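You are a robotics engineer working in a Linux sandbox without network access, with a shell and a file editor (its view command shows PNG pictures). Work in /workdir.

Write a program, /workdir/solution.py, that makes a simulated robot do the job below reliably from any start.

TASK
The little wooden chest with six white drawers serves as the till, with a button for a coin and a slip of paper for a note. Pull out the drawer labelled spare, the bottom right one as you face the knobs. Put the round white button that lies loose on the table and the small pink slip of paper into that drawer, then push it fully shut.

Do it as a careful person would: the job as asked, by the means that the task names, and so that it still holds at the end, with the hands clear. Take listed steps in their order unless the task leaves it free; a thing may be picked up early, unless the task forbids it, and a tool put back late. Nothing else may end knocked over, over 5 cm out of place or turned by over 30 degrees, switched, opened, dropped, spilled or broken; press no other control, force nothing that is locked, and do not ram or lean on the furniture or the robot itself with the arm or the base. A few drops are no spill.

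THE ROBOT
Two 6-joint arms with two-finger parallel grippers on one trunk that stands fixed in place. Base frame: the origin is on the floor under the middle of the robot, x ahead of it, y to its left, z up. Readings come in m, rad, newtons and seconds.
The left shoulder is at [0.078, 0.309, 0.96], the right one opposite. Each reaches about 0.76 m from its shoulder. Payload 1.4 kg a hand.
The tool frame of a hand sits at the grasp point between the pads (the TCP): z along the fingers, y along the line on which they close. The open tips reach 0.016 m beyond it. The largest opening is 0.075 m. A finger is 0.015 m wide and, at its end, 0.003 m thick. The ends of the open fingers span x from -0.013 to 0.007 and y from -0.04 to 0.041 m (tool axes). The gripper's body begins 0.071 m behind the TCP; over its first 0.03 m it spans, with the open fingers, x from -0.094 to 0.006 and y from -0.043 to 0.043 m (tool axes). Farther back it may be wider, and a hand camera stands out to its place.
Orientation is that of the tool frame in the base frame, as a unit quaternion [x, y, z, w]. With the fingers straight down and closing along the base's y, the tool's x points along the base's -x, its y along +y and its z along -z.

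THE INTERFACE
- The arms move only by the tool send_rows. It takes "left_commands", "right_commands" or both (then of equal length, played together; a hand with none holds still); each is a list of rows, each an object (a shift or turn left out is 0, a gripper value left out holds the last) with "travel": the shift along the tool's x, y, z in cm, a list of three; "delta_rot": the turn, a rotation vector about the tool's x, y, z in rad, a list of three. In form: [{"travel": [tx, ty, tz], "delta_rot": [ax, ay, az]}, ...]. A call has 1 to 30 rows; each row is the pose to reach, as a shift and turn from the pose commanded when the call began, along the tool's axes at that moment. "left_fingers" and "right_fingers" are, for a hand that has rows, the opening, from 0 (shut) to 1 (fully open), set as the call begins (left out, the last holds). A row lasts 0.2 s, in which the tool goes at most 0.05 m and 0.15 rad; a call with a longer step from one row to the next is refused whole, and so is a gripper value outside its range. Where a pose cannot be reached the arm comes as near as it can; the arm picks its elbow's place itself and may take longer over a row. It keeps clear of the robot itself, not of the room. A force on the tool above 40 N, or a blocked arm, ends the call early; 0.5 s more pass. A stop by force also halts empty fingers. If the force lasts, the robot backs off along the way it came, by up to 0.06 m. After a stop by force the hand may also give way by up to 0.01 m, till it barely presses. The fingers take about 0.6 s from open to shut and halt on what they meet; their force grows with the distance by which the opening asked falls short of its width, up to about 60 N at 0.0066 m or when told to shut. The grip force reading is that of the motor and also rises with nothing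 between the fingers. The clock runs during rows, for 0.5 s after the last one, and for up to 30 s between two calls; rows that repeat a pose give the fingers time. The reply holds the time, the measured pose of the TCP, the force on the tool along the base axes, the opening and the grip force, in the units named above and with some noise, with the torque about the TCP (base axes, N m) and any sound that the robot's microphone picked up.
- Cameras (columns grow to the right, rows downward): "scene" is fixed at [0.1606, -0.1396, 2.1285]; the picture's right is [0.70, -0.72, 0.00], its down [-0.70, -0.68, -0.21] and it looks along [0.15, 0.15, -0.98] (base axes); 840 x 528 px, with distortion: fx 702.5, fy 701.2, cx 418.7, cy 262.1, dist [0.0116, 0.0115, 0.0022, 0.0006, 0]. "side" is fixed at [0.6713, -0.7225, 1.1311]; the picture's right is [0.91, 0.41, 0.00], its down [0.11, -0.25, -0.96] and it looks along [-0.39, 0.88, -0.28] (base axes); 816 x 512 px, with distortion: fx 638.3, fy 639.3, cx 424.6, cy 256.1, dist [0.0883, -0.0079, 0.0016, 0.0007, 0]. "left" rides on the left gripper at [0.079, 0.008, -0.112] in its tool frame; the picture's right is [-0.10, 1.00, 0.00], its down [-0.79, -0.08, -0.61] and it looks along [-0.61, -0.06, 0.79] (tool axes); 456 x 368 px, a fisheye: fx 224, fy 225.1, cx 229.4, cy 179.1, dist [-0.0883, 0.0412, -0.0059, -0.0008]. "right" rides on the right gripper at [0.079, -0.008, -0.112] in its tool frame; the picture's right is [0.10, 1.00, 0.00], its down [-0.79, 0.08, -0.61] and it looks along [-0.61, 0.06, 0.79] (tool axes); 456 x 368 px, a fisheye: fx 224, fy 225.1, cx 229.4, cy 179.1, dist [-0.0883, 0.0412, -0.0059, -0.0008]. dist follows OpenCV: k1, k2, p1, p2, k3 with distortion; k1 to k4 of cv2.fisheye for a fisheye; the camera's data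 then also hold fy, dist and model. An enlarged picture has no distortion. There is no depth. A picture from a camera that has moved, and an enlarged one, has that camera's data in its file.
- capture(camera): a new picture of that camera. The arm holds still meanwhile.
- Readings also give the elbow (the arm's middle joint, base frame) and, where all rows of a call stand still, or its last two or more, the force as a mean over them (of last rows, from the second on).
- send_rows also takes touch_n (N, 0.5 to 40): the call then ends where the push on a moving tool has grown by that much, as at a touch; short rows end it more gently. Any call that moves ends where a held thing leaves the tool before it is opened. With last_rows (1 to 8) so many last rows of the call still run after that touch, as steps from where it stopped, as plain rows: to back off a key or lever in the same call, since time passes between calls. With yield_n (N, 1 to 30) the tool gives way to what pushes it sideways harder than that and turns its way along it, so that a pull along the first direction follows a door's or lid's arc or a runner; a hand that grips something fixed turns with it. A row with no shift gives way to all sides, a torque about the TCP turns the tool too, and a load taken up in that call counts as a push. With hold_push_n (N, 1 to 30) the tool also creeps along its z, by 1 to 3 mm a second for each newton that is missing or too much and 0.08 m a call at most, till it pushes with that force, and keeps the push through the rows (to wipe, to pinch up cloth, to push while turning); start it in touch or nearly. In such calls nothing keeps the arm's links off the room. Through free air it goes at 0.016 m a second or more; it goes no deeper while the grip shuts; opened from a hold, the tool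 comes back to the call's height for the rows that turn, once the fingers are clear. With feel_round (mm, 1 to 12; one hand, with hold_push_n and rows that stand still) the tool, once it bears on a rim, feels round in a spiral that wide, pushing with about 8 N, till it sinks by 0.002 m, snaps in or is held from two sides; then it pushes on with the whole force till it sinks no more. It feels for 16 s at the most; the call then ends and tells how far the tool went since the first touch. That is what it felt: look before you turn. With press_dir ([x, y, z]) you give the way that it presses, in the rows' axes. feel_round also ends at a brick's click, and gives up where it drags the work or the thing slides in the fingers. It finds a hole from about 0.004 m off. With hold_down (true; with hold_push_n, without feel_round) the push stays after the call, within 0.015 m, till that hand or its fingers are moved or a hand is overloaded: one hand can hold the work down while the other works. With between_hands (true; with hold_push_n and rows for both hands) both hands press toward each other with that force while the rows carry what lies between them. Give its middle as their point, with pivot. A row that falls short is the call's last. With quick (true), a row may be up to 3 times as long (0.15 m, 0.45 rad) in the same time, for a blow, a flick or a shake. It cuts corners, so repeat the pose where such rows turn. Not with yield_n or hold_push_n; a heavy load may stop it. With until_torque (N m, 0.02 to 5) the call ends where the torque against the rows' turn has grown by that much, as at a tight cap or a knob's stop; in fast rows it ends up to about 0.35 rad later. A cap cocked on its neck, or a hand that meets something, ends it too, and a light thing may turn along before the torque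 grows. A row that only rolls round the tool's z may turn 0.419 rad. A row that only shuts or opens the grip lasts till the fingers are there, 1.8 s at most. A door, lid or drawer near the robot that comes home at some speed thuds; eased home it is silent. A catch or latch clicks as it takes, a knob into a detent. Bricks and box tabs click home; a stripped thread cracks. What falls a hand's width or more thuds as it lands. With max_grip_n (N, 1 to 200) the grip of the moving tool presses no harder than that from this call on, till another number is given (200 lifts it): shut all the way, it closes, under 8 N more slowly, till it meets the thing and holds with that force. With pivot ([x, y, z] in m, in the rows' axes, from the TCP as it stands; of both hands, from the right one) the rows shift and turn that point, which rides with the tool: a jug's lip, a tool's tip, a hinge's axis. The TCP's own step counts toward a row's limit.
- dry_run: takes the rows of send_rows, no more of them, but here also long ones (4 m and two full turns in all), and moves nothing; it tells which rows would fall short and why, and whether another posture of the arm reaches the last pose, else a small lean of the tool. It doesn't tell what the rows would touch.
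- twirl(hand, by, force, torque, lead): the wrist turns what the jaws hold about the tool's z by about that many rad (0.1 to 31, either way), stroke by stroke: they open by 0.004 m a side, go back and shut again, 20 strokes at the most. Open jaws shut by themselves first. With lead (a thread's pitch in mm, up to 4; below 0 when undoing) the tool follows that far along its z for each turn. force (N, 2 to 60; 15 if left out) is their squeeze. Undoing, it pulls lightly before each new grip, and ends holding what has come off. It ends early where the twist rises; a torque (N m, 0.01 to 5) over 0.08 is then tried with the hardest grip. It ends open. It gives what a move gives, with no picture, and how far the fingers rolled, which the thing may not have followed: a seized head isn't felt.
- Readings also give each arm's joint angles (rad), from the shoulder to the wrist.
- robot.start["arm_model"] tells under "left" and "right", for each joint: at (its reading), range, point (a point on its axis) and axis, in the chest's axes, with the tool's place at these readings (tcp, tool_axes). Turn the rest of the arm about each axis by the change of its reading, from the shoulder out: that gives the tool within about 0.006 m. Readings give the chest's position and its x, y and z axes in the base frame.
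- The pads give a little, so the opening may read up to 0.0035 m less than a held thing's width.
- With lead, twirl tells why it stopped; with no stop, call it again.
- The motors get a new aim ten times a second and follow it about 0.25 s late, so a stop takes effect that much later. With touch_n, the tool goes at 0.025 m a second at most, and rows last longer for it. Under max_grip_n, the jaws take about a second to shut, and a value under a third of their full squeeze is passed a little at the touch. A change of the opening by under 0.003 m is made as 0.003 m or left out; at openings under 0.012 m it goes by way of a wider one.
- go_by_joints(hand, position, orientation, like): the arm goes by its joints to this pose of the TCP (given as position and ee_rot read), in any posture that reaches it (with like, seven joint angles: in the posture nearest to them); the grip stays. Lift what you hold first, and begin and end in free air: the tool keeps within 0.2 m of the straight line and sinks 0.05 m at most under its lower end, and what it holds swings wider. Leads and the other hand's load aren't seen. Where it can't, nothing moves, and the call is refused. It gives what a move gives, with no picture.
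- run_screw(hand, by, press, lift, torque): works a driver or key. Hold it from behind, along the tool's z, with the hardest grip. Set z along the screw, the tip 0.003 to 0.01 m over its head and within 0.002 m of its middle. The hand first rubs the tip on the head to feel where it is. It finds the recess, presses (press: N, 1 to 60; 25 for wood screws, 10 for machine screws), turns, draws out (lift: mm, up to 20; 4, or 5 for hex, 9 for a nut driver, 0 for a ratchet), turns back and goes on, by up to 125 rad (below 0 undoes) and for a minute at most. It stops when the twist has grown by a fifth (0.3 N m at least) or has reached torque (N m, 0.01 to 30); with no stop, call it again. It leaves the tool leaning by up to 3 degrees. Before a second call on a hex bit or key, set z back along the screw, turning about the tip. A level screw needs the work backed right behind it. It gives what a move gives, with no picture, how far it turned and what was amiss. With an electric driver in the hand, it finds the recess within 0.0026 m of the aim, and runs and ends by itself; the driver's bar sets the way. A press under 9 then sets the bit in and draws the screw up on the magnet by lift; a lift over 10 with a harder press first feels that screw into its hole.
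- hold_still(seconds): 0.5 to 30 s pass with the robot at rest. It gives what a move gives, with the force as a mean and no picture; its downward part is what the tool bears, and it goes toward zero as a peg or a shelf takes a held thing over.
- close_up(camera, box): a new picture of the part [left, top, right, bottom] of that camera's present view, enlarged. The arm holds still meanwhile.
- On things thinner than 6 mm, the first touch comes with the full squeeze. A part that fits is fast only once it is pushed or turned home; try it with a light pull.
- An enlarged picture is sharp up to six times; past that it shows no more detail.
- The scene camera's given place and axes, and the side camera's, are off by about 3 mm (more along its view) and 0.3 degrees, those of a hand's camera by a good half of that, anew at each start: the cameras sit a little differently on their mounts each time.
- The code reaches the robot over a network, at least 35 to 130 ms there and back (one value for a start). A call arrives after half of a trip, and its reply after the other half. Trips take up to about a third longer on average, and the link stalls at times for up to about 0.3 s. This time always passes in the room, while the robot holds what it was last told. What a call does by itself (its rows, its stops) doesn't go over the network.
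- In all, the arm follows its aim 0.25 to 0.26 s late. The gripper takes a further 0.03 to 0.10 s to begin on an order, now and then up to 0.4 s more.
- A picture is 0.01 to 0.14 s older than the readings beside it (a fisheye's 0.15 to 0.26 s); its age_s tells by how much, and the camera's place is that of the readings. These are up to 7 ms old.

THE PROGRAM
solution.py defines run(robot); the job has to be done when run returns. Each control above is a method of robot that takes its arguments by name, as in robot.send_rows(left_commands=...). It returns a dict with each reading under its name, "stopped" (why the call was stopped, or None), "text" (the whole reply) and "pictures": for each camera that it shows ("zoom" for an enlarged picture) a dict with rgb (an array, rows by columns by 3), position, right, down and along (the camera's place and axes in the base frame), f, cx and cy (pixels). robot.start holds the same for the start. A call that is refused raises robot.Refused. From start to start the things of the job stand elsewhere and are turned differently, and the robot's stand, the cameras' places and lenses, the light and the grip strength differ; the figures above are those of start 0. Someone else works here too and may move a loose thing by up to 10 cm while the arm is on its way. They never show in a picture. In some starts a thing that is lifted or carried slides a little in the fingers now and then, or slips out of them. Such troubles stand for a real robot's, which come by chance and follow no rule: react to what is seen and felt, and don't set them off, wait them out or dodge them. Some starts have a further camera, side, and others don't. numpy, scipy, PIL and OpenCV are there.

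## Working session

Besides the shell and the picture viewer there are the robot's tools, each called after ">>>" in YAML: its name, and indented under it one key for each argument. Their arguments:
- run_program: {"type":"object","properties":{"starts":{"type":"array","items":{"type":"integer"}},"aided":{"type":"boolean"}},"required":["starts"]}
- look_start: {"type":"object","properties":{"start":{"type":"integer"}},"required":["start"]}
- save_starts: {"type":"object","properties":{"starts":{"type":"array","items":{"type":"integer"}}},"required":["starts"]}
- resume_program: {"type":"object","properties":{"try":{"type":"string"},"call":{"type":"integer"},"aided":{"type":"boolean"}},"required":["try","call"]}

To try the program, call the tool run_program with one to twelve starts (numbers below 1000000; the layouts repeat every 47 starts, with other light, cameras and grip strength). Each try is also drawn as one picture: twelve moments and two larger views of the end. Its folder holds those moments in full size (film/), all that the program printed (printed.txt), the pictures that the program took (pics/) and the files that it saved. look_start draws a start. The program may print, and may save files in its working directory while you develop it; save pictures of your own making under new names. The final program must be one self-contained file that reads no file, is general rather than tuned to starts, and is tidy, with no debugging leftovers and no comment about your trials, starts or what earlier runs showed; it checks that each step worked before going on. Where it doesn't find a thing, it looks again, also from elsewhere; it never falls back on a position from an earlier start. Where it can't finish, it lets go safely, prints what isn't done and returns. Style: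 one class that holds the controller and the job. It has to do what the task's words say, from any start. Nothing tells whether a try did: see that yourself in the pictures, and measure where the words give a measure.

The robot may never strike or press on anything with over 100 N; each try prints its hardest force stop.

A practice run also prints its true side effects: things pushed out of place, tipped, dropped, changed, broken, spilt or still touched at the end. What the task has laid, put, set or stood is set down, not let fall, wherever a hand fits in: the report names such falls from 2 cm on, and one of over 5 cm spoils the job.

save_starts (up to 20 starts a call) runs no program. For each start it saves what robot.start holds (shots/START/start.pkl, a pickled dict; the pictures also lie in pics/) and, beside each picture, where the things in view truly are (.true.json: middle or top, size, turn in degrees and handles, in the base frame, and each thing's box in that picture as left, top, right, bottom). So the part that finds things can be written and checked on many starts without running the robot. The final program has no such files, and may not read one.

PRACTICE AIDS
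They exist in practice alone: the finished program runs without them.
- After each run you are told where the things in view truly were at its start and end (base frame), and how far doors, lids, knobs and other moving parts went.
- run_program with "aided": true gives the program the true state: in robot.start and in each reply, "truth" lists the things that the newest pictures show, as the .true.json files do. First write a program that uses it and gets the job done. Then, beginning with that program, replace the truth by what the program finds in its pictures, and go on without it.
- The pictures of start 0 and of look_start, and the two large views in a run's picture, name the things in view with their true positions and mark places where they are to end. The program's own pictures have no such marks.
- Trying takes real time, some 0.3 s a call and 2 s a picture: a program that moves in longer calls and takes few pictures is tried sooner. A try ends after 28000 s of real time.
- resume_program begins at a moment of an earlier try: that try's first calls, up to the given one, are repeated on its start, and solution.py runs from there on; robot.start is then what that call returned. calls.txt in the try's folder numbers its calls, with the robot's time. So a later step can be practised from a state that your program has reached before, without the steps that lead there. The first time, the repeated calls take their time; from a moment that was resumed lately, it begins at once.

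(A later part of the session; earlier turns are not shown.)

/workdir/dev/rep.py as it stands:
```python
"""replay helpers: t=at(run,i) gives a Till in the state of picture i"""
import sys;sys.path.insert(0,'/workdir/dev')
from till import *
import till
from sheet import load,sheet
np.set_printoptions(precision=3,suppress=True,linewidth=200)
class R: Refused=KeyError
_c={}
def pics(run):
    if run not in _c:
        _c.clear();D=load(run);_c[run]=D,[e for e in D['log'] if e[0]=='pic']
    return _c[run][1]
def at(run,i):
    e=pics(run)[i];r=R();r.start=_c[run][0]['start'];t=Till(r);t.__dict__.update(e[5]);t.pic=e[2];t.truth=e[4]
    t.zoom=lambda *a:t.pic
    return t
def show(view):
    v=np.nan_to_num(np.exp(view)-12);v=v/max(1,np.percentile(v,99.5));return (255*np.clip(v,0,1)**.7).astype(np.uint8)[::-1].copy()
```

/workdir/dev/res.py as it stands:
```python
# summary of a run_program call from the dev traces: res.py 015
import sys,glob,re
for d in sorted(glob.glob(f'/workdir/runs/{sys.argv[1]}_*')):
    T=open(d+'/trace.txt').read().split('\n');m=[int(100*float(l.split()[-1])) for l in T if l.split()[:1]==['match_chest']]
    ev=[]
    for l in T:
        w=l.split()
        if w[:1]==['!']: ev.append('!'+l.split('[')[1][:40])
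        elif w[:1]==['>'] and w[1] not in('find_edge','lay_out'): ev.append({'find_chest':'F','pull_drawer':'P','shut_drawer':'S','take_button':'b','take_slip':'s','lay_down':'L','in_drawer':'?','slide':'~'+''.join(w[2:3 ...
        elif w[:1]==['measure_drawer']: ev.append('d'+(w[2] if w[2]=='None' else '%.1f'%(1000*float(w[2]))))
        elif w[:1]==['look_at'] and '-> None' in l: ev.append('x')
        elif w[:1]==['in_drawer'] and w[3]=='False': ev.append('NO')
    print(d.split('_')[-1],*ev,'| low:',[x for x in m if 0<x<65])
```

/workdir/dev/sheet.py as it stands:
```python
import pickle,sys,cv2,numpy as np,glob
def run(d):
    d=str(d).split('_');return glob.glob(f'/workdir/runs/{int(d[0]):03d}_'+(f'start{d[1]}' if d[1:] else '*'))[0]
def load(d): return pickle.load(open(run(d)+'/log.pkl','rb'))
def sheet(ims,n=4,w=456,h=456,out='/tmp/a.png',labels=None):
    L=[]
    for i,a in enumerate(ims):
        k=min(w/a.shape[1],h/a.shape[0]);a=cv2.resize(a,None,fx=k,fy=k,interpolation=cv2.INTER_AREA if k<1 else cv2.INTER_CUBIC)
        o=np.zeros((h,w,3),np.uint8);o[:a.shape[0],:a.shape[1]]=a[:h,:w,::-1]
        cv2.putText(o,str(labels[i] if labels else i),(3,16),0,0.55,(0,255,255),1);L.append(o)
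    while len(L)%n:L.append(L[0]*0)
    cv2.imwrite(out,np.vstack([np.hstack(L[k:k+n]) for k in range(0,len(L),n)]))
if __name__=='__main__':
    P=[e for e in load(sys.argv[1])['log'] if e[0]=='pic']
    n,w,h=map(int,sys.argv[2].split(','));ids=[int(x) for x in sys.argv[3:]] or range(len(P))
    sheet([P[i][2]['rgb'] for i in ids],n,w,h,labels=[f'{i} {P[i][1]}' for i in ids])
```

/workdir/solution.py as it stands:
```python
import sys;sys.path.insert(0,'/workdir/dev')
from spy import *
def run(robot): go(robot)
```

>>> run_program:
  starts: [189,211,221,222,209,228]
  aided: true

```text
start 189: the program ran to its end; ended at 282 s after 210 calls; force stops 0; side effects: none; picture: runs/025_start189/film.png
truly, at the start (base frame, m): spare drawer middle [0.459, 0.1, 0.782], slid to 0.0 (shut 0.0, open 0.095); button middle [0.436, -0.005, 0.762], turned 5.0 degrees; pink offcut of collage paper middle [0.276, 0.106, 0.761], its own corners [[0.276, 0.077, 0.76], [0.301, 0.12, 0.76], [0.275, 0.135, 0.76], [0.25, 0.092, 0.76]], 100% lying open; buds drawer middle [0.312, 0.247, 0.838], slid to 0.0 (shut 0.0, open 0.095); blossoms drawer middle [0.386, 0.174, 0.838], slid to 0.0 (shut 0.0, open 0.095); trim chest middle [0.4, 0.187, 0.819], turned -45.0 degrees; glue sticks drawer middle [0.312, 0.247, 0.782], slid to 0.0 (shut 0.0, open 0.095); cameos drawer middle [0.386, 0.174, 0.782], slid to 0.0 (shut 0.0, open 0.095); buttons drawer middle [0.459, 0.1, 0.838], slid to 0.0 (shut 0.0, open 0.095); pearl-trimmed dress form middle [0.581, 0.385, 0.872], turned -57.0 degrees; white paper rose middle [0.627, 0.089, 0.772], turned -180.0 degrees; peach-rose dress form middle [0.504, 0.431, 0.779], turned -38.0 degrees; white paper rose middle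 [0.661, 0.123, 0.772], turned -126.0 degrees; green rose tray middle [0.661, 0.088, 0.767], turned -45.0 degrees; kraft paper sheet middle [0.534, 0.45, 0.761], its own corners [[0.218, 0.468, 0.76], [0.564, 0.123, 0.76], [0.861, 0.421, 0.76], [0.516, 0.766, 0.76]], 100% lying open; white paper rose middle [0.66, 0.054, 0.772], turned -82.0 degrees
truly, at the end (base frame, m): spare drawer middle [0.459, 0.1, 0.782], slid to 0.0 (shut 0.0, open 0.095); button middle [0.458, 0.1, 0.773], turned -41.0 degrees; pink offcut of collage paper middle [0.472, 0.104, 0.774], its own corners [[0.465, 0.076, 0.774], [0.501, 0.111, 0.771], [0.48, 0.132, 0.772], [0.444, 0.097, 0.776]], 100% lying open; buttons drawer middle [0.459, 0.1, 0.838], slid to 0.0 (shut 0.0, open 0.095); blossoms drawer middle [0.386, 0.174, 0.838], slid to 0.0 (shut 0.0, open 0.095); cameos drawer middle [0.386, 0.174, 0.782], slid to 0.0 (shut 0.0, open 0.095); trim chest middle [0.4, 0.187, 0.819], turned -45.0 degrees; buds drawer middle [0.312, 0.247, 0.838], slid to 0.0 (shut 0.0, open 0.095); white paper rose middle [0.627, 0.089, 0.772], turned -180.0 degrees; white paper rose middle [0.66, 0.054, 0.772], turned -82.0 degrees; papered torso middle [0.171, 0.588, 0.766], turned -45.0 degrees; brown offcut of collage paper middle [0.283, 0.615, 0.761], its own corners [[0.263, 0.594, 0.76], [0.311, 0.608, 0.76], [0.302, 0.637, 0.76], [0.255, 0.622, 0.76]], 100% lying open; glue sticks drawer middle [0.312, 0.247, 0.782], slid to 0.0 (shut 0.0, open 0.095); green rose tray middle [0.661, 0.088, 0.767], turned -45.0 degrees; white paper rose middle [0.661, 0.123, 0.772], turned -126.0 degrees; white paper rose middle [0.696, 0.089, 0.772], turned 36.0 degrees
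truly, parts that move: spare drawer slides from 0 (shut) to 95 (open) mm: 0 at the start, 0 to 95 on the way, 0 at the end; buds drawer slides from 0 (shut) to 95 (open) mm: 0 at the start, 0 to 0 on the way, 0 at the end; blossoms drawer slides from 0 (shut) to 95 (open) mm: 0 at the start, 0 to 0 on the way, 0 at the end; glue sticks drawer slides from 0 (shut) to 95 (open) mm: 0 at the start, 0 to 0 on the way, 0 at the end; cameos drawer slides from 0 (shut) to 95 (open) mm: 0 at the start, 0 to 0 on the way, 0 at the end; buttons drawer slides from 0 (shut) to 95 (open) mm: 0 at the start, 0 to 0 on the way, 0 at the end
Done: the button and the slip are in the drawer, and it is shut.

start 211: the program ran to its end; ended at 255 s after 189 calls; force stops 0; side effects: none; picture: runs/025_start211/film.png
truly, at the start (base frame, m): spare drawer middle [0.459, 0.03, 0.782], slid to 0.0 (shut 0.0, open 0.095); button middle [0.448, -0.093, 0.762], turned -169.0 degrees; pink offcut of collage paper middle [0.276, 0.035, 0.761], its own corners [[0.276, 0.006, 0.76], [0.301, 0.05, 0.76], [0.275, 0.065, 0.76], [0.25, 0.021, 0.76]], 100% lying open; brown offcut of collage paper middle [0.283, 0.544, 0.761], its own corners [[0.263, 0.523, 0.76], [0.311, 0.537, 0.76], [0.302, 0.566, 0.76], [0.255, 0.552, 0.76]], 100% lying open; papered torso middle [0.171, 0.517, 0.766], turned -45.0 degrees; pearl flourish middle [0.23, 0.611, 0.762], turned -45.0 degrees; white torso middle [0.118, 0.57, 0.766], turned -45.0 degrees; blossoms drawer middle [0.386, 0.103, 0.838], slid to 0.0 (shut 0.0, open 0.095); pearl flourish middle [0.201, 0.64, 0.762], turned -45.0 degrees; buds drawer middle [0.312, 0.177, 0.838], slid to 0.0 (shut 0.0, open 0.095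); buttons drawer middle [0.459, 0.03, 0.838], slid to 0.0 (shut 0.0, open 0.095); flourish card middle [0.187, 0.654, 0.76], turned -45.0 degrees; peach-rose dress form middle [0.504, 0.361, 0.779], turned -38.0 degrees; rhinestone flourish middle [0.172, 0.669, 0.762], turned -45.0 degrees; trim chest middle [0.4, 0.117, 0.819], turned -45.0 degrees; glue sticks drawer middle [0.312, 0.177, 0.782], slid to 0.0 (shut 0.0, open 0.095)
truly, at the end (base frame, m): spare drawer middle [0.46, 0.03, 0.782], slid to 0.0 (shut 0.0, open 0.095); button middle [0.462, 0.033, 0.773], turned 168.0 degrees; pink offcut of collage paper middle [0.471, 0.031, 0.774], its own corners [[0.467, 0.002, 0.775], [0.498, 0.041, 0.771], [0.475, 0.06, 0.774], [0.444, 0.021, 0.778]], 100% lying open; buttons drawer middle [0.46, 0.03, 0.838], slid to 0.0 (shut 0.0, open 0.095); blossoms drawer middle [0.386, 0.103, 0.838], slid to 0.0 (shut 0.0, open 0.095); cameos drawer middle [0.386, 0.103, 0.782], slid to 0.0 (shut 0.0, open 0.095); trim chest middle [0.4, 0.117, 0.819], turned -45.0 degrees; brown offcut of collage paper middle [0.283, 0.544, 0.761], its own corners [[0.263, 0.523, 0.76], [0.311, 0.537, 0.76], [0.302, 0.566, 0.76], [0.255, 0.552, 0.76]], 100% lying open; papered torso middle [0.171, 0.517, 0.766], turned -45.0 degrees; white paper rose middle [0.627, 0.018, 0.772], turned -180.0 degrees; white paper rose middle [0.66, -0.016, 0.772], turned -82.0 degrees; pearl flourish middle [0.23, 0.611, 0.762], turned -45.0 degrees; green rose tray middle [0.661, 0.018, 0.767], turned -45.0 degrees; white torso middle [0.118, 0.57, 0.766], turned -45.0 degrees; pearl flourish middle [0.201, 0.64, 0.762], turned -45.0 degrees; buds drawer middle [0.312, 0.177, 0.838], slid to 0.0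 (shut 0.0, open 0.095)
truly, parts that move: spare drawer slides from 0 (shut) to 95 (open) mm: 0 at the start, 0 to 94.9 on the way, 0 at the end; blossoms drawer slides from 0 (shut) to 95 (open) mm: 0 at the start, 0 to 0 on the way, 0 at the end; buds drawer slides from 0 (shut) to 95 (open) mm: 0 at the start, 0 to 0 on the way, 0 at the end; buttons drawer slides from 0 (shut) to 95 (open) mm: 0 at the start, 0 to 0 on the way, 0 at the end; glue sticks drawer slides from 0 (shut) to 95 (open) mm: 0 at the start, 0 to 0 on the way, 0 at the end; cameos drawer slides from 0 (shut) to 95 (open) mm: 0 at the start, 0 to 0 on the way, 0 at the end
Done: the button and the slip are in the drawer, and it is shut.

start 221: the program ran to its end; ended at 254 s after 193 calls; force stops 0; side effects: none; picture: runs/025_start221/film.png
truly, at the start (base frame, m): spare drawer middle [0.459, 0.03, 0.782], slid to 0.0 (shut 0.0, open 0.095); button middle [0.544, -0.037, 0.762], turned 176.0 degrees; pink offcut of collage paper middle [0.276, 0.035, 0.761], its own corners [[0.276, 0.006, 0.76], [0.301, 0.05, 0.76], [0.275, 0.065, 0.76], [0.25, 0.021, 0.76]], 100% lying open; brown offcut of collage paper middle [0.283, 0.544, 0.761], its own corners [[0.263, 0.523, 0.76], [0.311, 0.537, 0.76], [0.302, 0.566, 0.76], [0.255, 0.552, 0.76]], 100% lying open; papered torso middle [0.171, 0.517, 0.766], turned -45.0 degrees; buttons drawer middle [0.459, 0.03, 0.838], slid to 0.0 (shut 0.0, open 0.095); blossoms drawer middle [0.386, 0.103, 0.838], slid to 0.0 (shut 0.0, open 0.095); pearl flourish middle [0.23, 0.611, 0.762], turned -45.0 degrees; white torso middle [0.118, 0.57, 0.766], turned -45.0 degrees; buds drawer middle [0.312, 0.177, 0.838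], slid to 0.0 (shut 0.0, open 0.095); pearl flourish middle [0.201, 0.64, 0.762], turned -45.0 degrees; trim chest middle [0.4, 0.117, 0.819], turned -45.0 degrees; cameos drawer middle [0.386, 0.103, 0.782], slid to 0.0 (shut 0.0, open 0.095); flourish card middle [0.187, 0.654, 0.76], turned -45.0 degrees; peach-rose dress form middle [0.504, 0.361, 0.779], turned -38.0 degrees; rhinestone flourish middle [0.172, 0.669, 0.762], turned -45.0 degrees
truly, at the end (base frame, m): spare drawer middle [0.459, 0.029, 0.782], slid to 0.0 (shut 0.0, open 0.095); button middle [0.462, 0.032, 0.773], turned 107.0 degrees; pink offcut of collage paper middle [0.476, 0.025, 0.774], its own corners [[0.47, -0.003, 0.771], [0.504, 0.033, 0.771], [0.482, 0.053, 0.774], [0.449, 0.017, 0.775]], 100% lying open; buttons drawer middle [0.459, 0.029, 0.838], slid to 0.0 (shut 0.0, open 0.095); blossoms drawer middle [0.386, 0.103, 0.838], slid to 0.0 (shut 0.0, open 0.095); cameos drawer middle [0.386, 0.103, 0.782], slid to 0.0 (shut 0.0, open 0.095); trim chest middle [0.4, 0.117, 0.819], turned -45.0 degrees; brown offcut of collage paper middle [0.283, 0.544, 0.761], its own corners [[0.263, 0.523, 0.76], [0.311, 0.537, 0.76], [0.302, 0.566, 0.76], [0.255, 0.552, 0.76]], 100% lying open; papered torso middle [0.171, 0.517, 0.766], turned -45.0 degrees; white paper rose middle [0.627, 0.018, 0.772], turned -180.0 degrees; white paper rose middle [0.66, -0.016, 0.772], turned -82.0 degrees; pearl flourish middle [0.23, 0.611, 0.762], turned -45.0 degrees; green rose tray middle [0.661, 0.018, 0.767], turned -45.0 degrees; white torso middle [0.118, 0.57, 0.766], turned -45.0 degrees; buds drawer middle [0.312, 0.177, 0.838], slid to 0.0 (shut 0.0, open 0.095); pearl flourish middle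 [0.201, 0.64, 0.762], turned -45.0 degrees
truly, parts that move: spare drawer slides from 0 (shut) to 95 (open) mm: 0 at the start, 0 to 95 on the way, 0 at the end; buttons drawer slides from 0 (shut) to 95 (open) mm: 0 at the start, 0 to 0 on the way, 0 at the end; blossoms drawer slides from 0 (shut) to 95 (open) mm: 0 at the start, 0 to 0 on the way, 0 at the end; buds drawer slides from 0 (shut) to 95 (open) mm: 0 at the start, 0 to 0 on the way, 0 at the end; cameos drawer slides from 0 (shut) to 95 (open) mm: 0 at the start, 0 to 0 on the way, 0 at the end; glue sticks drawer slides from 0 (shut) to 95 (open) mm: 0 at the start, 0 to 0 on the way, 0 at the end
Done: the button and the slip are in the drawer, and it is shut.

start 222: the program ran to its end; ended at 254 s after 202 calls; force stops 0; side effects: none; picture: runs/025_start222/film.png
truly, at the start (base frame, m): spare drawer middle [0.495, 0.065, 0.782], slid to 0.0 (shut 0.0, open 0.095); button middle [0.503, -0.071, 0.762], turned 159.0 degrees; pink offcut of collage paper middle [0.311, 0.071, 0.761], its own corners [[0.312, 0.042, 0.76], [0.337, 0.085, 0.76], [0.311, 0.1, 0.76], [0.286, 0.057, 0.76]], 100% lying open; buds drawer middle [0.348, 0.212, 0.838], slid to 0.0 (shut 0.0, open 0.095); blossoms drawer middle [0.421, 0.139, 0.838], slid to 0.0 (shut 0.0, open 0.095); trim chest middle [0.435, 0.152, 0.819], turned -45.0 degrees; glue sticks drawer middle [0.348, 0.212, 0.782], slid to 0.0 (shut 0.0, open 0.095); cameos drawer middle [0.421, 0.139, 0.782], slid to 0.0 (shut 0.0, open 0.095); buttons drawer middle [0.495, 0.065, 0.838], slid to 0.0 (shut 0.0, open 0.095); pearl-trimmed dress form middle [0.616, 0.35, 0.872], turned -57.0 degrees; peach-rose dress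 form middle [0.539, 0.396, 0.779], turned -38.0 degrees; white paper rose middle [0.662, 0.054, 0.772], turned -180.0 degrees
truly, at the end (base frame, m): spare drawer middle [0.495, 0.065, 0.782], slid to 0.0 (shut 0.0, open 0.095); button middle [0.5, 0.072, 0.773], turned 124.0 degrees; pink offcut of collage paper middle [0.51, 0.073, 0.774], its own corners [[0.504, 0.045, 0.774], [0.538, 0.08, 0.772], [0.517, 0.101, 0.773], [0.482, 0.065, 0.775]], 100% lying open; buttons drawer middle [0.495, 0.065, 0.838], slid to 0.0 (shut 0.0, open 0.095); blossoms drawer middle [0.421, 0.139, 0.838], slid to 0.0 (shut 0.0, open 0.095); cameos drawer middle [0.421, 0.139, 0.782], slid to 0.0 (shut 0.0, open 0.095); trim chest middle [0.435, 0.152, 0.819], turned -45.0 degrees; papered torso middle [0.206, 0.553, 0.766], turned -45.0 degrees; white paper rose middle [0.662, 0.054, 0.772], turned -180.0 degrees; brown offcut of collage paper middle [0.318, 0.58, 0.761], its own corners [[0.298, 0.558, 0.76], [0.346, 0.573, 0.76], [0.337, 0.602, 0.76], [0.29, 0.587, 0.76]], 100% lying open; white paper rose middle [0.696, 0.019, 0.772], turned -82.0 degrees; buds drawer middle [0.348, 0.212, 0.838], slid to 0.0 (shut 0.0, open 0.095); green rose tray middle [0.696, 0.053, 0.767], turned -45.0 degrees; white torso middle [0.153, 0.606, 0.766], turned -45.0 degrees; pearl flourish middle [0.265, 0.647, 0.762], turned -45.0 degrees; white paper rose middle [0.697, 0.088, 0.772], turned -126.0 degrees
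truly, parts that move: spare drawer slides from 0 (shut) to 95 (open) mm: 0 at the start, 0 to 95 on the way, 0 at the end; buds drawer slides from 0 (shut) to 95 (open) mm: 0 at the start, 0 to 0 on the way, 0 at the end; blossoms drawer slides from 0 (shut) to 95 (open) mm: 0 at the start, 0 to 0 on the way, 0 at the end; glue sticks drawer slides from 0 (shut) to 95 (open) mm: 0 at the start, 0 to 0 on the way, 0 at the end; cameos drawer slides from 0 (shut) to 95 (open) mm: 0 at the start, 0 to 0 on the way, 0 at the end; buttons drawer slides from 0 (shut) to 95 (open) mm: 0 at the start, 0 to 0 on the way, 0 at the end
Done: the button and the slip are in the drawer, and it is shut.

start 209: the program ran to its end; ended at 636 s after 536 calls; force stops 0; side effects: none; picture: runs/025_start209/film.png
truly, at the start (base frame, m): spare drawer middle [0.495, 0.065, 0.782], slid to 0.0 (shut 0.0, open 0.095); button middle [0.583, 0.019, 0.762], turned -64.0 degrees; pink offcut of collage paper middle [0.311, 0.071, 0.761], its own corners [[0.312, 0.042, 0.76], [0.337, 0.085, 0.76], [0.311, 0.1, 0.76], [0.286, 0.057, 0.76]], 100% lying open; papered torso middle [0.206, 0.553, 0.766], turned -45.0 degrees; brown offcut of collage paper middle [0.318, 0.58, 0.761], its own corners [[0.298, 0.558, 0.76], [0.346, 0.573, 0.76], [0.337, 0.602, 0.76], [0.29, 0.587, 0.76]], 100% lying open; white torso middle [0.153, 0.606, 0.766], turned -45.0 degrees; pearl flourish middle [0.265, 0.647, 0.762], turned -45.0 degrees; buds drawer middle [0.348, 0.212, 0.838], slid to 0.0 (shut 0.0, open 0.095); pearl flourish middle [0.236, 0.676, 0.762], turned -45.0 degrees; buttons drawer middle [0.495, 0.065, 0.838], slid to 0.0 (shut 0.0, open 0.095);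 flourish card middle [0.222, 0.69, 0.76], turned -45.0 degrees; rhinestone flourish middle [0.207, 0.704, 0.762], turned -45.0 degrees; bare torso middle [0.1, 0.659, 0.766], turned -45.0 degrees; blossoms drawer middle [0.421, 0.139, 0.838], slid to 0.0 (shut 0.0, open 0.095); glue sticks drawer middle [0.348, 0.212, 0.782], slid to 0.0 (shut 0.0, open 0.095); white lace strip middle [0.268, 0.736, 0.761], its own corners [[0.198, 0.794, 0.76], [0.313, 0.657, 0.76], [0.338, 0.678, 0.76], [0.223, 0.814, 0.761]], 100% lying open
truly, at the end (base frame, m): spare drawer middle [0.495, 0.065, 0.782], slid to 0.0 (shut 0.0, open 0.095); button middle [0.527, 0.117, 0.773], turned 114.0 degrees; pink offcut of collage paper middle [0.512, 0.066, 0.771], its own corners [[0.505, 0.037, 0.771], [0.54, 0.073, 0.771], [0.519, 0.094, 0.771], [0.483, 0.059, 0.771]], 100% lying open; buttons drawer middle [0.495, 0.065, 0.838], slid to 0.0 (shut 0.0, open 0.095); blossoms drawer middle [0.421, 0.138, 0.838], slid to 0.0 (shut 0.0, open 0.095); cameos drawer middle [0.421, 0.138, 0.782], slid to 0.0 (shut 0.0, open 0.095); papered torso middle [0.206, 0.553, 0.766], turned -45.0 degrees; trim chest middle [0.435, 0.152, 0.819], turned -45.0 degrees; white paper rose middle [0.662, 0.054, 0.772], turned -180.0 degrees; brown offcut of collage paper middle [0.318, 0.58, 0.761], its own corners [[0.298, 0.558, 0.76], [0.346, 0.573, 0.76], [0.337, 0.602, 0.76], [0.29, 0.587, 0.76]], 100% lying open; white paper rose middle [0.696, 0.019, 0.772], turned -82.0 degrees; white torso middle [0.153, 0.606, 0.766], turned -45.0 degrees; pearl flourish middle [0.265, 0.647, 0.762], turned -45.0 degrees; green rose tray middle [0.696, 0.053, 0.767], turned -45.0 degrees; buds drawer middle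 [0.348, 0.212, 0.838], slid to 0.0 (shut 0.0, open 0.095); white paper rose middle [0.697, 0.088, 0.772], turned -126.0 degrees
truly, parts that move: spare drawer slides from 0 (shut) to 95 (open) mm: 0 at the start, 0 to 95 on the way, 0 at the end; buds drawer slides from 0 (shut) to 95 (open) mm: 0 at the start, 0 to 0 on the way, 0 at the end; buttons drawer slides from 0 (shut) to 95 (open) mm: 0 at the start, 0 to 0 on the way, 0 at the end; blossoms drawer slides from 0 (shut) to 95 (open) mm: 0 at the start, 0 to 0 on the way, 0 at the end; glue sticks drawer slides from 0 (shut) to 95 (open) mm: 0 at the start, 0 to 0 on the way, 0 at the end; cameos drawer slides from 0 (shut) to 95 (open) mm: 0 at the start, 0 to 0 on the way, 0 at the end
Not done: the button is not in the drawer.

start 228: the program ran to its end; ended at 278 s after 215 calls; force stops 0; side effects: none; picture: runs/025_start228/film.png
truly, at the start (base frame, m): spare drawer middle [0.459, 0.03, 0.782], slid to 0.0 (shut 0.0, open 0.095); button middle [0.428, -0.047, 0.762], turned -112.0 degrees; pink offcut of collage paper middle [0.276, 0.035, 0.761], its own corners [[0.276, 0.006, 0.76], [0.301, 0.05, 0.76], [0.275, 0.065, 0.76], [0.25, 0.021, 0.76]], 100% lying open; buds drawer middle [0.312, 0.177, 0.838], slid to 0.0 (shut 0.0, open 0.095); blossoms drawer middle [0.386, 0.103, 0.838], slid to 0.0 (shut 0.0, open 0.095); trim chest middle [0.399, 0.117, 0.819], turned -45.0 degrees; glue sticks drawer middle [0.312, 0.177, 0.782], slid to 0.0 (shut 0.0, open 0.095); cameos drawer middle [0.386, 0.103, 0.782], slid to 0.0 (shut 0.0, open 0.095); buttons drawer middle [0.459, 0.03, 0.838], slid to 0.0 (shut 0.0, open 0.095); pearl-trimmed dress form middle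 [0.581, 0.315, 0.872], turned -57.0 degrees; peach-rose dress form middle [0.503, 0.361, 0.779], turned -38.0 degrees; kraft paper sheet middle [0.534, 0.379, 0.761], its own corners [[0.218, 0.398, 0.76], [0.564, 0.052, 0.76], [0.861, 0.35, 0.76], [0.516, 0.695, 0.76]], 100% lying open; white paper rose middle [0.627, 0.018, 0.772], turned -180.0 degrees; white paper rose middle [0.661, 0.053, 0.772], turned -126.0 degrees; white paper rose middle [0.66, -0.016, 0.772], turned -82.0 degrees; green rose tray middle [0.661, 0.018, 0.767], turned -45.0 degrees
truly, at the end (base frame, m): spare drawer middle [0.46, 0.03, 0.782], slid to -0.0 (shut 0.0, open 0.095); button middle [0.464, 0.034, 0.773], turned -159.0 degrees; pink offcut of collage paper middle [0.476, 0.034, 0.774], its own corners [[0.469, 0.006, 0.773], [0.503, 0.042, 0.771], [0.482, 0.062, 0.773], [0.448, 0.026, 0.776]], 100% lying open; buttons drawer middle [0.46, 0.03, 0.838], slid to 0.0 (shut 0.0, open 0.095); blossoms drawer middle [0.386, 0.103, 0.838], slid to 0.0001 (shut 0.0, open 0.095); cameos drawer middle [0.386, 0.103, 0.782], slid to 0.0 (shut 0.0, open 0.095); trim chest middle [0.4, 0.117, 0.819], turned -45.0 degrees; brown offcut of collage paper middle [0.283, 0.545, 0.761], its own corners [[0.263, 0.523, 0.76], [0.311, 0.538, 0.76], [0.302, 0.566, 0.76], [0.254, 0.552, 0.76]], 100% lying open; papered torso middle [0.171, 0.517, 0.766], turned -45.0 degrees; white paper rose middle [0.627, 0.018, 0.772], turned -180.0 degrees; white paper rose middle [0.66, -0.016, 0.772], turned -82.0 degrees; pearl flourish middle [0.23, 0.611, 0.762], turned -45.0 degrees; green rose tray middle [0.661, 0.018, 0.767], turned -45.0 degrees; white torso middle [0.118, 0.57, 0.766], turned -45.0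 degrees; pearl flourish middle [0.201, 0.64, 0.762], turned -45.0 degrees; white paper rose middle [0.661, 0.053, 0.772], turned -126.0 degrees
truly, parts that move: spare drawer slides from 0 (shut) to 95 (open) mm: 0 at the start, 0 to 94.2 on the way, -0 at the end; buds drawer slides from 0 (shut) to 95 (open) mm: 0 at the start, 0 to 0.1 on the way, 0.1 at the end; blossoms drawer slides from 0 (shut) to 95 (open) mm: 0 at the start, 0 to 0.1 on the way, 0.1 at the end; glue sticks drawer slides from 0 (shut) to 95 (open) mm: 0 at the start, 0 to 0 on the way, 0 at the end; cameos drawer slides from 0 (shut) to 95 (open) mm: 0 at the start, 0 to 0 on the way, 0 at the end; buttons drawer slides from 0 (shut) to 95 (open) mm: 0 at the start, 0 to 0 on the way, 0 at the end
Done: the button and the slip are in the drawer, and it is shut.
```

```bash
cd /workdir; python3 dev/res.py 025 | cut -c1-260; grep -n -E "^ *(!|>|grip 0 |look_at button|in_drawer|lay_down|relax)" runs/025_start209/trace.txt | sed -n 1,48p | cut -c1-190
```

```text
start189 F d0.0 b x b L ~s P d95.5 b L ? s ~s s L ? S d0.0 | low: [62]
start209 F d0.0 b ~b b L ~s P d95.0 b L !'stopped in row 5 (right hand): the held ? NO x x x ? NO s ~s s L ? S d0.0 x x P d95.0 x x ? NO S !'heard: thud'] d0.0 x x x x P d95.0 x x x ? NO S d0.0 x x x x P d95.5 x x x x ? NO S !'heard: thud'] d0.0 | low: [59]
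start211 F d0.0 b ~s P d95.0 b L ? s ~s s L ? S d0.0 | low: [49]
start221 F d0.0 b L ~s P d95.5 b L ? s ~s s L ? S d0.0 | low: [62, 62]
start222 F d0.0 b L ~s P d94.5 b L ? s ~s s L ? S d0.0 | low: [44]
start228 F d0.0 b ~b b L ~s P d94.0 b L ? s ~s s L ? S !'heard: thud'] d0.0 | low: [61, 42]
2: > find_chest
11: > find_edge
17: > lay_out
23:  look_at button [96. 74.  0.] -> [95.  75.2  0. ] [24/12 t22 tip [ 74.2 -86.8 143.7] h104 p14 w74.9]  TRUE b[94.8 75.3  2. ] s[-134.4  -80.3    1. ] d0 
29:  > take_button
30:   > slide button L1
35:    look_at button [95.  75.2  0. ] -> [96.  75.8  0. ] [32/17 t32 tip [108.1  57.3  53.2] h109 p43 w0.0]  TRUE b[94.8 75.3  2. ] s[-134.4  -80.3    1. ] d0 
36:    relax [ 0.  0. 20.] -> None [39/17 t44 tip [130.   43.1  16.4] h113 p42 w0.0]  
41:    look_at button [133.7  40.3   1.3] -> [129.1  42.5   0. ] [43/19 t46 tip [145.5  21.2  58. ] h110 p43 w0.0]  TRUE b[128.   43.4   2. ] s[-134.4  -80.3    1. ] d0 
44:  > take_button
50:   look_at button [129.1  42.5   0. ] -> [129.5  43.5   0. ] [48/21 t51 tip [140.9  23.1  48.6] h109 p36 w35.8]  TRUE b[128.   43.4   2. ] s[-134.4  -80.3    1. ] d0 
51:   grip 0 -> None [52/21 t59 tip [129.5  49.    5.5] h110 p36 w20.5]  
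52:   relax [  7.8 -21.6  32.8] -> None [53/21 t62 tip [136.1  30.2  26.8] h109 p36 w20.5]  
54:  > lay_down L4 (20,30) 0.025
58:  lay_down L4 (20,30) -> None [64/21 t74 tip [ 149.4 -110.6   28.1] h91 p19 w26.6]  cpu0
65:  look_at button [ 150. -114.    0.] -> [ 148.6 -113.4    0. ] [70/24 t78 tip [ 81.4 -83.4 156.4] h98 p16 w74.9]  TRUE b[ 148.5 -114.3    2. ] s[-134.4  -80.3    1. ] d0 
66:  > slide slip L3
72:   relax [ 0.  0. 20.] -> None [96/26 t114 tip [143.7 -30.3  10.3] h102 p31 w14.1]  
80: > pull_drawer
86:  grip 0 -> None [109/29 t130 tip [ -1.4 -15.1  24.2] h120 p70 w14.4]  
88:  relax [ 14.1 -24.4  10.3] -> None [113/29 t137 tip [  11.4 -133.    24.3] h120 p69 w26.6]  
94: > take_button
99:  look_at button [ 148.6 -113.4    0. ] -> [ 151.2 -117.4    0. ] [123/33 t149 tip [ 150.7 -121.4   41.2] h109 p15 w35.8]  TRUE b[ 148.5 -114.3    2. ] s[145.7 -42.1   1. ] d95 
100:  grip 0 -> None [127/33 t156 tip [ 152.8 -116.     1.4] h108 p15 w20.5]  
101:  relax [ 3.5 -9.7 38.6] -> None [128/33 t158 tip [ 154.  -128.6   27.4] h110 p15 w20.5]  
103: > lay_down L13 (20,25,30,35) 0.055
104:   ! 131 ['stopped in row 5 (right hand): the held thing left the tool; the commanded pose is now the measured one']
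106: lay_down L13 (20,25,30,35) -> None [132/33 t164 tip [  1.  -48.4  73.1] h90 p35 w0.0]  cpu1
107: > in_drawer button
115: in_drawer button -> False [142/37 t174 tip [ 17.8 -30.1 139.6] h121 p19 w74.6]  TRUE b[-14.8  10.9  13. ] s[145.7 -42.1   1. ] d95 cpu1
123: look_at button [238. 186.   0.] -> None [151/42 t180 tip [179.5  26.1 149.9] h99 p40 w74.6]  TRUE b[-14.8  10.9  13. ] s[145.7 -42.1   1. ] d95 
128: look_at button [126. 150.   0.] -> None [156/45 t185 tip [-68.  -57.6 141.3] h132 p15 w74.6]  TRUE b[-14.8  10.9  13. ] s[145.7 -42.1   1. ] d95 
133: look_at button [236. 176.   0.] -> None [161/48 t190 tip [ 218.3 -100.2  141.7] h80 p21 w74.6]  TRUE b[-14.8  10.9  13. ] s[145.7 -42.1   1. ] d95 
137: > in_drawer button
144: in_drawer button -> False [173/54 t200 tip [ 17.3 -29.1 145.7] h119 p19 w74.6]  TRUE b[-14.8  10.9  13. ] s[145.7 -42.1   1. ] d95 cpu1
145: > take_slip
146:  > slide slip L2 -15
152:   relax [ 0.  0. 20.] -> None [188/56 t220 tip [ 191.4 -139.7    8.3] h107 p21 w14.1]  
160: > take_slip
166:  grip 0 -> None [202/59 t237 tip [ 190.9 -161.8    2.9] h90 p72 w1.6]  
167:  relax [ 0. -5. 40.] -> None [203/59 t239 tip [ 191.1 -165.3   36.9] h90 p71 w1.6]  
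169: > lay_down L20 (25,32) 0.07
174: lay_down L20 (25,32) -> None [215/60 t255 tip [  9.8 -57.  103.5] h90 p25 w10.6]  cpu1
175: > in_drawer slip
180: in_drawer slip -> True [220/62 t261 tip [  1.3  -8.4 161. ] h91 p21 w74.9]  TRUE b[-14.8  10.9  13. ] s[ 11.3 -36.5  11. ] d95 cpu1
181: > shut_drawer
190: > find_edge
196: > lay_out
```

```bash
cd /workdir; cat dev/moves.py | head -20; python3 dev/moves.py 25_209 155 166 | cut -c1-220; python3 dev/moves.py 21_162 129 141 | cut -c1-220;  python3 dev/moves.py 19_73 367 377 | cut -c1-220
```

```text
import sys;sys.path.insert(0,'/workdir/dev')
from rep import *
np.set_printoptions(precision=1,suppress=True,linewidth=200)
run=sys.argv[1];D=load(run);t=None;n=0;k=-1;t0,t1=map(float,sys.argv[2:4])
for e in D['log']:
    if e[0]=='pic': k+=1;continue
    if not t0<=e[3]['time_s']<=t1 or 'right_commands' not in e[2]: prev=e[3];continue
    t=at(run,min(k+1,len(pics(run))-1));t.reading=prev;A=t.pose();a=t.tips();t.reading=prev=e[3]
    row=e[2]['right_commands'][-1];d=carry(A@frame(turn(row['delta_rot']),np.array(row['travel'])/100),TIP)-a
    print(e[3]['time_s'],e[1].split('/')[-1],len(e[2]['right_commands']),'cmd',1000*d,'tip',1000*t.tips(),'F',t.chest()[:3,:3].T@e[3]['right_ft_force'],e[3]['right_grip_width'],e[3]['stopped'] or '')
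155.7 grip 3 cmd [-0.  0.  0.] tip [ 152.5 -116.2    1.1] F [-0.4 -1.3  4.5] 0.0205 
157.5 relax 6 cmd [ 5.2 -5.6 45.4] tip [ 153.6 -128.9   26.9] F [ 2.8  5.4 -3.4] 0.0205 
159.5 travel 3 cmd [-0.1  3.5 52.9] tip [ 153.2 -130.8   79.1] F [ 1.8  4.7 -2. ] 0.0205 
160.9 travel 4 cmd [-96.9   3.    3.5] tip [  62.3 -128.1   83. ] F [ 3.   6.9 -0.3] 0.0205 
162.9 travel 5 cmd [-63.   81.8  -6.6] tip [  7.2 -56.6  85.4] F [1.  0.3 0.2] 0.0 stopped in row 5 (right hand): the held thing left the tool; the commanded pose is now the measured one
163.8 travel 1 cmd [ -6.9   9.8 -14.1] tip [  0.9 -48.4  73. ] F [0.8 1.8 0.5] 0.0 
165.8 travel 7 cmd [132.1 -21.3  78.5] tip [128.5 -69.3 150.3] F [-3.9 -8.4 -2.1] 0.0 
130.3 grip 3 cmd [0. 0. 0.] tip [133.1  47.3   5.3] F [2.4 4.1 2.4] 0.0204 
132.3 relax 7 cmd [  9.1 -16.1  39.1] tip [139.2  27.1  25.6] F [ 2.6  7.6 -1.3] 0.0204 
134.5 travel 3 cmd [-0.2  3.3 54.2] tip [137.4  23.5  76. ] F [-0.7  0.7 -2.1] 0.0204 
135.9 travel 4 cmd [ -8.6 -91.8  10.5] tip [129.7 -67.3  85.5] F [ 3.3  7.9 -1.3] 0.0204 
138.8 travel 6 cmd [-134.7   24.1   -6.4] tip [  2.6 -48.4  76.3] F [ 0.8 -0.6  0.6] 0.0 stopped in row 6 (right hand): the held thing left the tool; the commanded pose is now the measured one
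140.8 travel 6 cmd [130.5 -20.5  75.6] tip [130.2 -70.6 152.8] F [-4.7 -8.9 -2.2] 0.0 
368.6 grip 3 cmd [-0.  0.  0.] tip [118.6  82.5   6.4] F [2.3 4.6 0.4] 0.0204 
370.5 relax 7 cmd [ -2.2 -26.5  34.9] tip [114.   58.2  27.9] F [ 2.2  6.8 -1.6] 0.0204 
372.4 travel 3 cmd [-1.2 -5.3 51.4] tip [114.   54.4  74.8] F [-1.7 -2.9 -3.3] 0.0204 
374.2 travel 6 cmd [  13.7 -123.1   -7.1] tip [132.7 -68.5  89.1] F [ 2.7  5.  -0.3] 0.0204 
375.6 travel 6 cmd [-124.4   20.3  -13. ] tip [ 60.5 -56.5  82.9] F [ 2.1 -0.5 -1.1] 0.0 stopped in row 4 (right hand): the held thing left the tool; the commanded pose is now the measured one
```

```bash
cd /workdir; python3 - <<'EOF'
import pickle
D=pickle.load(open('runs/025_start209/log.pkl','rb'))
M=[e for e in D['log'] if e[0]=='move' and 160<e[3]['time_s']<163.5]
for e in M: print(e[3]['time_s'],e[3]['right_joint angles'],e[3]['right_finger_force'],list(e[2].keys()))
rows=M[-1][2]['right_commands']
open('solution.py','w').write('''import cv2,numpy as np
from scipy.spatial.transform import Rotation as R
ROWS=%r
def F(r):
    T=np.eye(4);T[:3,:3]=R.from_rotvec(r['delta_rot']).as_matrix();T[:3,3]=r['travel'];return T
def run(robot):
    L=[];last=np.eye(4)
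    for row in [None]+ROWS:
        if row:
            d=np.linalg.inv(last)@F(row);last=F(row)
            r=robot.send_rows(right_commands=[{'travel':d[:3,3].tolist(),'delta_rot':R.from_matrix(d[:3,:3]).as_rotvec().tolist()}])
            print(r['time_s'],r['right_grip_width'],r['right_finger_force'],(r['stopped'] or '')[:60],end=' | ')
        p=robot.close_up(camera='right',box=[190,125,270,190])['pictures']['zoom']['rgb'];L.append(cv2.resize(p,(420,330))[60:260,:,::-1])
    cv2.imwrite('hold.png',np.vstack([np.hstack(L[:3]),np.hstack(L[3:])]))
'''%rows)
EOF
sed -n 128,132p runs/025_start209/calls.txt
```

```text
160.9 [0.506, 0.351, 0.0, 1.909, 0.433, 1.412, -0.443] 16.1 ['right_commands']
162.9 [0.661, 0.424, 0.0, 1.864, 0.206, 1.47, -0.134] 0.0 ['right_commands']
128 157.5 s send_rows
129 159.5 s send_rows
130 160.9 s send_rows
131 162.9 s send_rows
132 163.8 s send_rows
```

>>> resume_program:
  try: "025_start209"
  call: 130

```text
start 209: the program ran to its end; ended at 166 s after 11 calls; force stops 0; side effects: none; picture: runs/026_start209/film.png
truly, at the start (base frame, m): spare drawer middle [0.495, 0.065, 0.782], slid to 0.0 (shut 0.0, open 0.095); button middle [0.583, 0.019, 0.762], turned -64.0 degrees; pink offcut of collage paper middle [0.311, 0.071, 0.761], its own corners [[0.312, 0.042, 0.76], [0.337, 0.085, 0.76], [0.311, 0.1, 0.76], [0.286, 0.057, 0.76]], 100% lying open; papered torso middle [0.206, 0.553, 0.766], turned -45.0 degrees; brown offcut of collage paper middle [0.318, 0.58, 0.761], its own corners [[0.298, 0.558, 0.76], [0.346, 0.573, 0.76], [0.337, 0.602, 0.76], [0.29, 0.587, 0.76]], 100% lying open; white torso middle [0.153, 0.606, 0.766], turned -45.0 degrees; pearl flourish middle [0.265, 0.647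, 0.762], turned -45.0 degrees; buds drawer middle [0.348, 0.212, 0.838], slid to 0.0 (shut 0.0, open 0.095); pearl flourish middle [0.236, 0.676, 0.762], turned -45.0 degrees; buttons drawer middle [0.495, 0.065, 0.838], slid to 0.0 (shut 0.0, open 0.095); flourish card middle [0.222, 0.69, 0.76], turned -45.0 degrees; rhinestone flourish middle [0.207, 0.704, 0.762], turned -45.0 degrees; bare torso middle [0.1, 0.659, 0.766], turned -45.0 degrees; blossoms drawer middle [0.421, 0.139, 0.838], slid to 0.0 (shut 0.0, open 0.095); glue sticks drawer middle [0.348, 0.212, 0.782], slid to 0.0 (shut 0.0, open 0.095); white lace strip middle [0.268, 0.736, 0.761], its own corners [[0.198, 0.794, 0.76], [0.313, 0.657, 0.76], [0.338, 0.678, 0.76], [0.223, 0.814, 0.761]], 100% lying open
truly, at the end (base frame, m): spare drawer middle [0.428, -0.002, 0.782], slid to 0.095 (shut 0.0, open 0.095); button middle [0.432, 0.023, 0.773], turned 38.0 degrees; inside of the spare drawer top [0.429, -0.001, 0.77], turned -45.0 degrees; pink offcut of collage paper middle [0.536, -0.1, 0.761], its own corners [[0.537, -0.129, 0.76], [0.561, -0.086, 0.76], [0.535, -0.071, 0.76], [0.511, -0.115, 0.76]], 100% lying open; buttons drawer middle [0.495, 0.065, 0.838], slid to 0.0 (shut 0.0, open 0.095); blossoms drawer middle [0.421, 0.139, 0.838], slid to 0.0 (shut 0.0, open 0.095); cameos drawer middle [0.421, 0.139, 0.782], slid to 0.0 (shut 0.0, open 0.095); trim chest middle [0.435, 0.152, 0.819], turned -45.0 degrees; buds drawer middle [0.348, 0.212, 0.838], slid to 0.0 (shut 0.0, open 0.095); glue sticks drawer middle [0.348, 0.212, 0.782], slid to 0.0 (shut 0.0, open 0.095); papered torso middle [0.206, 0.553, 0.766], turned -45.0 degrees; white paper rose middle [0.662, 0.054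, 0.772], turned -180.0 degrees; brown offcut of collage paper middle [0.318, 0.58, 0.761], its own corners [[0.298, 0.558, 0.76], [0.346, 0.573, 0.76], [0.337, 0.602, 0.76], [0.29, 0.587, 0.76]], 100% lying open; white paper rose middle [0.696, 0.019, 0.772], turned -82.0 degrees; white torso middle [0.153, 0.606, 0.766], turned -45.0 degrees; green rose tray middle [0.696, 0.053, 0.767], turned -45.0 degrees
truly, parts that move: spare drawer slides from 0 (shut) to 95 (open) mm: 0 at the start, 0 to 95 on the way, 95 at the end; buds drawer slides from 0 (shut) to 95 (open) mm: 0 at the start, 0 to 0 on the way, 0 at the end; buttons drawer slides from 0 (shut) to 95 (open) mm: 0 at the start, 0 to 0 on the way, 0 at the end; blossoms drawer slides from 0 (shut) to 95 (open) mm: 0 at the start, 0 to 0 on the way, 0 at the end; glue sticks drawer slides from 0 (shut) to 95 (open) mm: 0 at the start, 0 to 0 on the way, 0 at the end; cameos drawer slides from 0 (shut) to 95 (open) mm: 0 at the start, 0 to 0 on the way, 0 at the end
161.7 0.0205 16.7  | 162.9 0.0115 0.1 stopped in row 1 (right hand): the held thing left the tool; | 163.8 0.0 0.0  | 164.6 0.0 0.0  | 165.5 0.0 0.0  |
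```

View /workdir/runs/026_start209/hold.png

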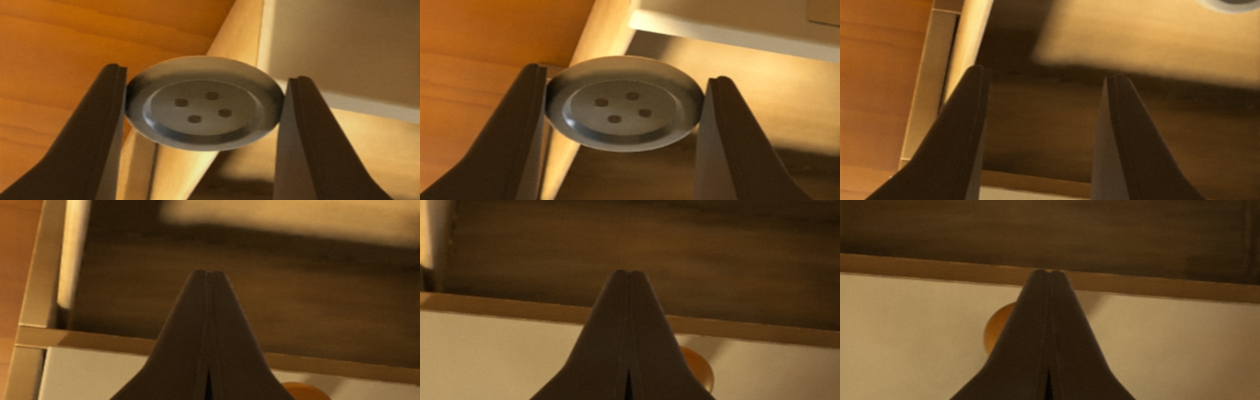

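```bash
cd /workdir; cat dev/rep.py; grep -E "flat button 0.00[12] " runs/025_start209/trace.txt | awk '{printf "%s:%s ",$3,$4}'; echo; python3 dev/sheet.py 25_209 2,600,420 34 36
```

```text
"""replay helpers: t=at(run,i) gives a Till in the state of picture i"""
import sys;sys.path.insert(0,'/workdir/dev')
from till import *
import till
from sheet import load,sheet
np.set_printoptions(precision=3,suppress=True,linewidth=200)
class R: Refused=KeyError
_c={}
def pics(run):
    if run not in _c:
        _c.clear();D=load(run);_c[run]=D,[e for e in D['log'] if e[0]=='pic']
    return _c[run][1]
def at(run,i):
    e=pics(run)[i];r=R();r.start=_c[run][0]['start'];t=Till(r);t.__dict__.update(e[5]);t.pic=e[2];t.truth=e[4]
    t.zoom=lambda *a:t.pic
    return t
def show(view):
    v=np.nan_to_num(np.exp(view)-12);v=v/max(1,np.percentile(v,99.5));return (255*np.clip(v,0,1)**.7).astype(np.uint8)[::-1].copy()
0.002:1.00 0.001:1.00 0.001:0.97 0.001:0.97 0.001:0.96 0.002:1.00 0.001:0.99 0.001:1.00 0.001:0.38 0.001:0.39 0.002:0.67 0.002:0.77 0.001:0.51 0.002:0.75 0.001:0.55 0.002:0.79 0.001:0.45 0.002:0.71 0.001:0.39 0.001:0.40 0.002:0.63 0.002:0.70 0.002:0.76 0.001:0.62 0.002:0.80 0.001:0.52 0.002:0.69 0.002:0.64 0.002:0.70 0.002:0.78 0.001:0.53 0.002:0.79 0.001:0.42 0.002:0.72 0.001:0.51 0.001:0.51 0.002:0.64 0.002:0.76 0.001:0.50 0.002:0.74 0.001:0.58 0.002:0.81 0.001:0.47 0.002:0.73 0.001:0.67 0.002:0.63 0.002:0.81 0.001:0.49 0.002:0.76 0.001:0.53 0.002:0.83 0.001:0.44 0.002:0.67 0.001:0.51 0.001:0.51 0.002:0.63 0.002:0.74 0.001:0.46 0.002:0.76 0.001:0.56 0.002:0.75 0.001:0.53 0.002:0.72 0.001:0.65 0.002:0.64 0.002:0.78 0.001:0.52 0.002:0.77 0.001:0.53 0.002:0.78 0.001:0.42 0.002:0.73 0.001:0.67 0.001:0.49 0.001:0.51 
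```

View /tmp/a.png

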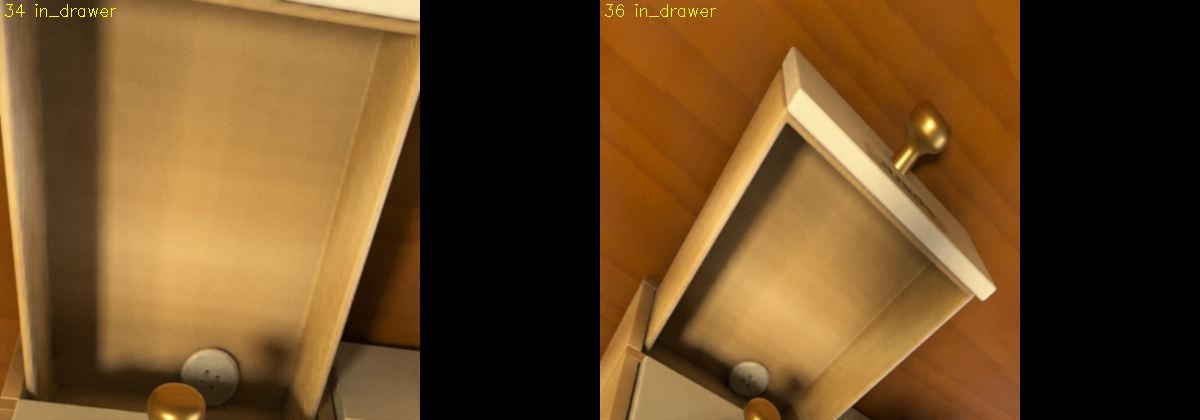

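```bash
cd /workdir; cat > dev/scores.py <<'EOF'
import glob,sys,collections,numpy as np
S=collections.defaultdict(list)
for f in sorted(glob.glob('/workdir/runs/0[12]*/trace.txt')):
    if int(f.split('/')[3][:3])<int(sys.argv[1]): continue
    L=[l.split() for l in open(f)];ctx=None
    for i,w in enumerate(L):
        if w[:2]==['>','in_drawer']: ctx='in'
        if w[:1]==['in_drawer']: ctx=None
        if w[:1]==['flat']: S[(w[1],ctx or w[2])].append(float(w[3]))
for k,v in sorted(S.items()):
    v=np.sort(v);print(k,len(v),'<.9:',*['%.0f'%(100*x) for x in v[(v<.9)&(v>.55)]])
EOF
python3 dev/scores.py 19; grep -n "chest_boxes" dev/till.py
```

```text
('button', '0.0004') 159 <.9: 63 64 71 74 77 87 88 89
('button', '0.001') 217 <.9: 56 56 56 56 57 57 57 57 57 58 58 58 60 60 62 62 64 65 67 67 72 73 76 76 88 89
('button', '0.002') 127 <.9: 63 63 63 64 64 64 67 67 69 70 70 71 72 72 73 73 74 74 75 75 76 76 76 76 76 77 77 78 78 78 79 79 80 80 81 81 82 83 86
('button', 'in') 38 <.9: 89
('slip', '0.0004') 111 <.9:
('slip', '0.001') 111 <.9: 83 85 86 87 89
('slip', '0.002') 23 <.9:
('slip', 'in') 22 <.9: 84 86 88 88 89
171:def chest_boxes(drawn):
560:        boxes = chest_boxes(self.drawn) if boxes is None else boxes
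781:        for low, high in chest_boxes(self.drawn):
1036:        return self.roomiest(map(approach, grasps), 0.036, 0.014, 0.008, chest_boxes(drawn))
```

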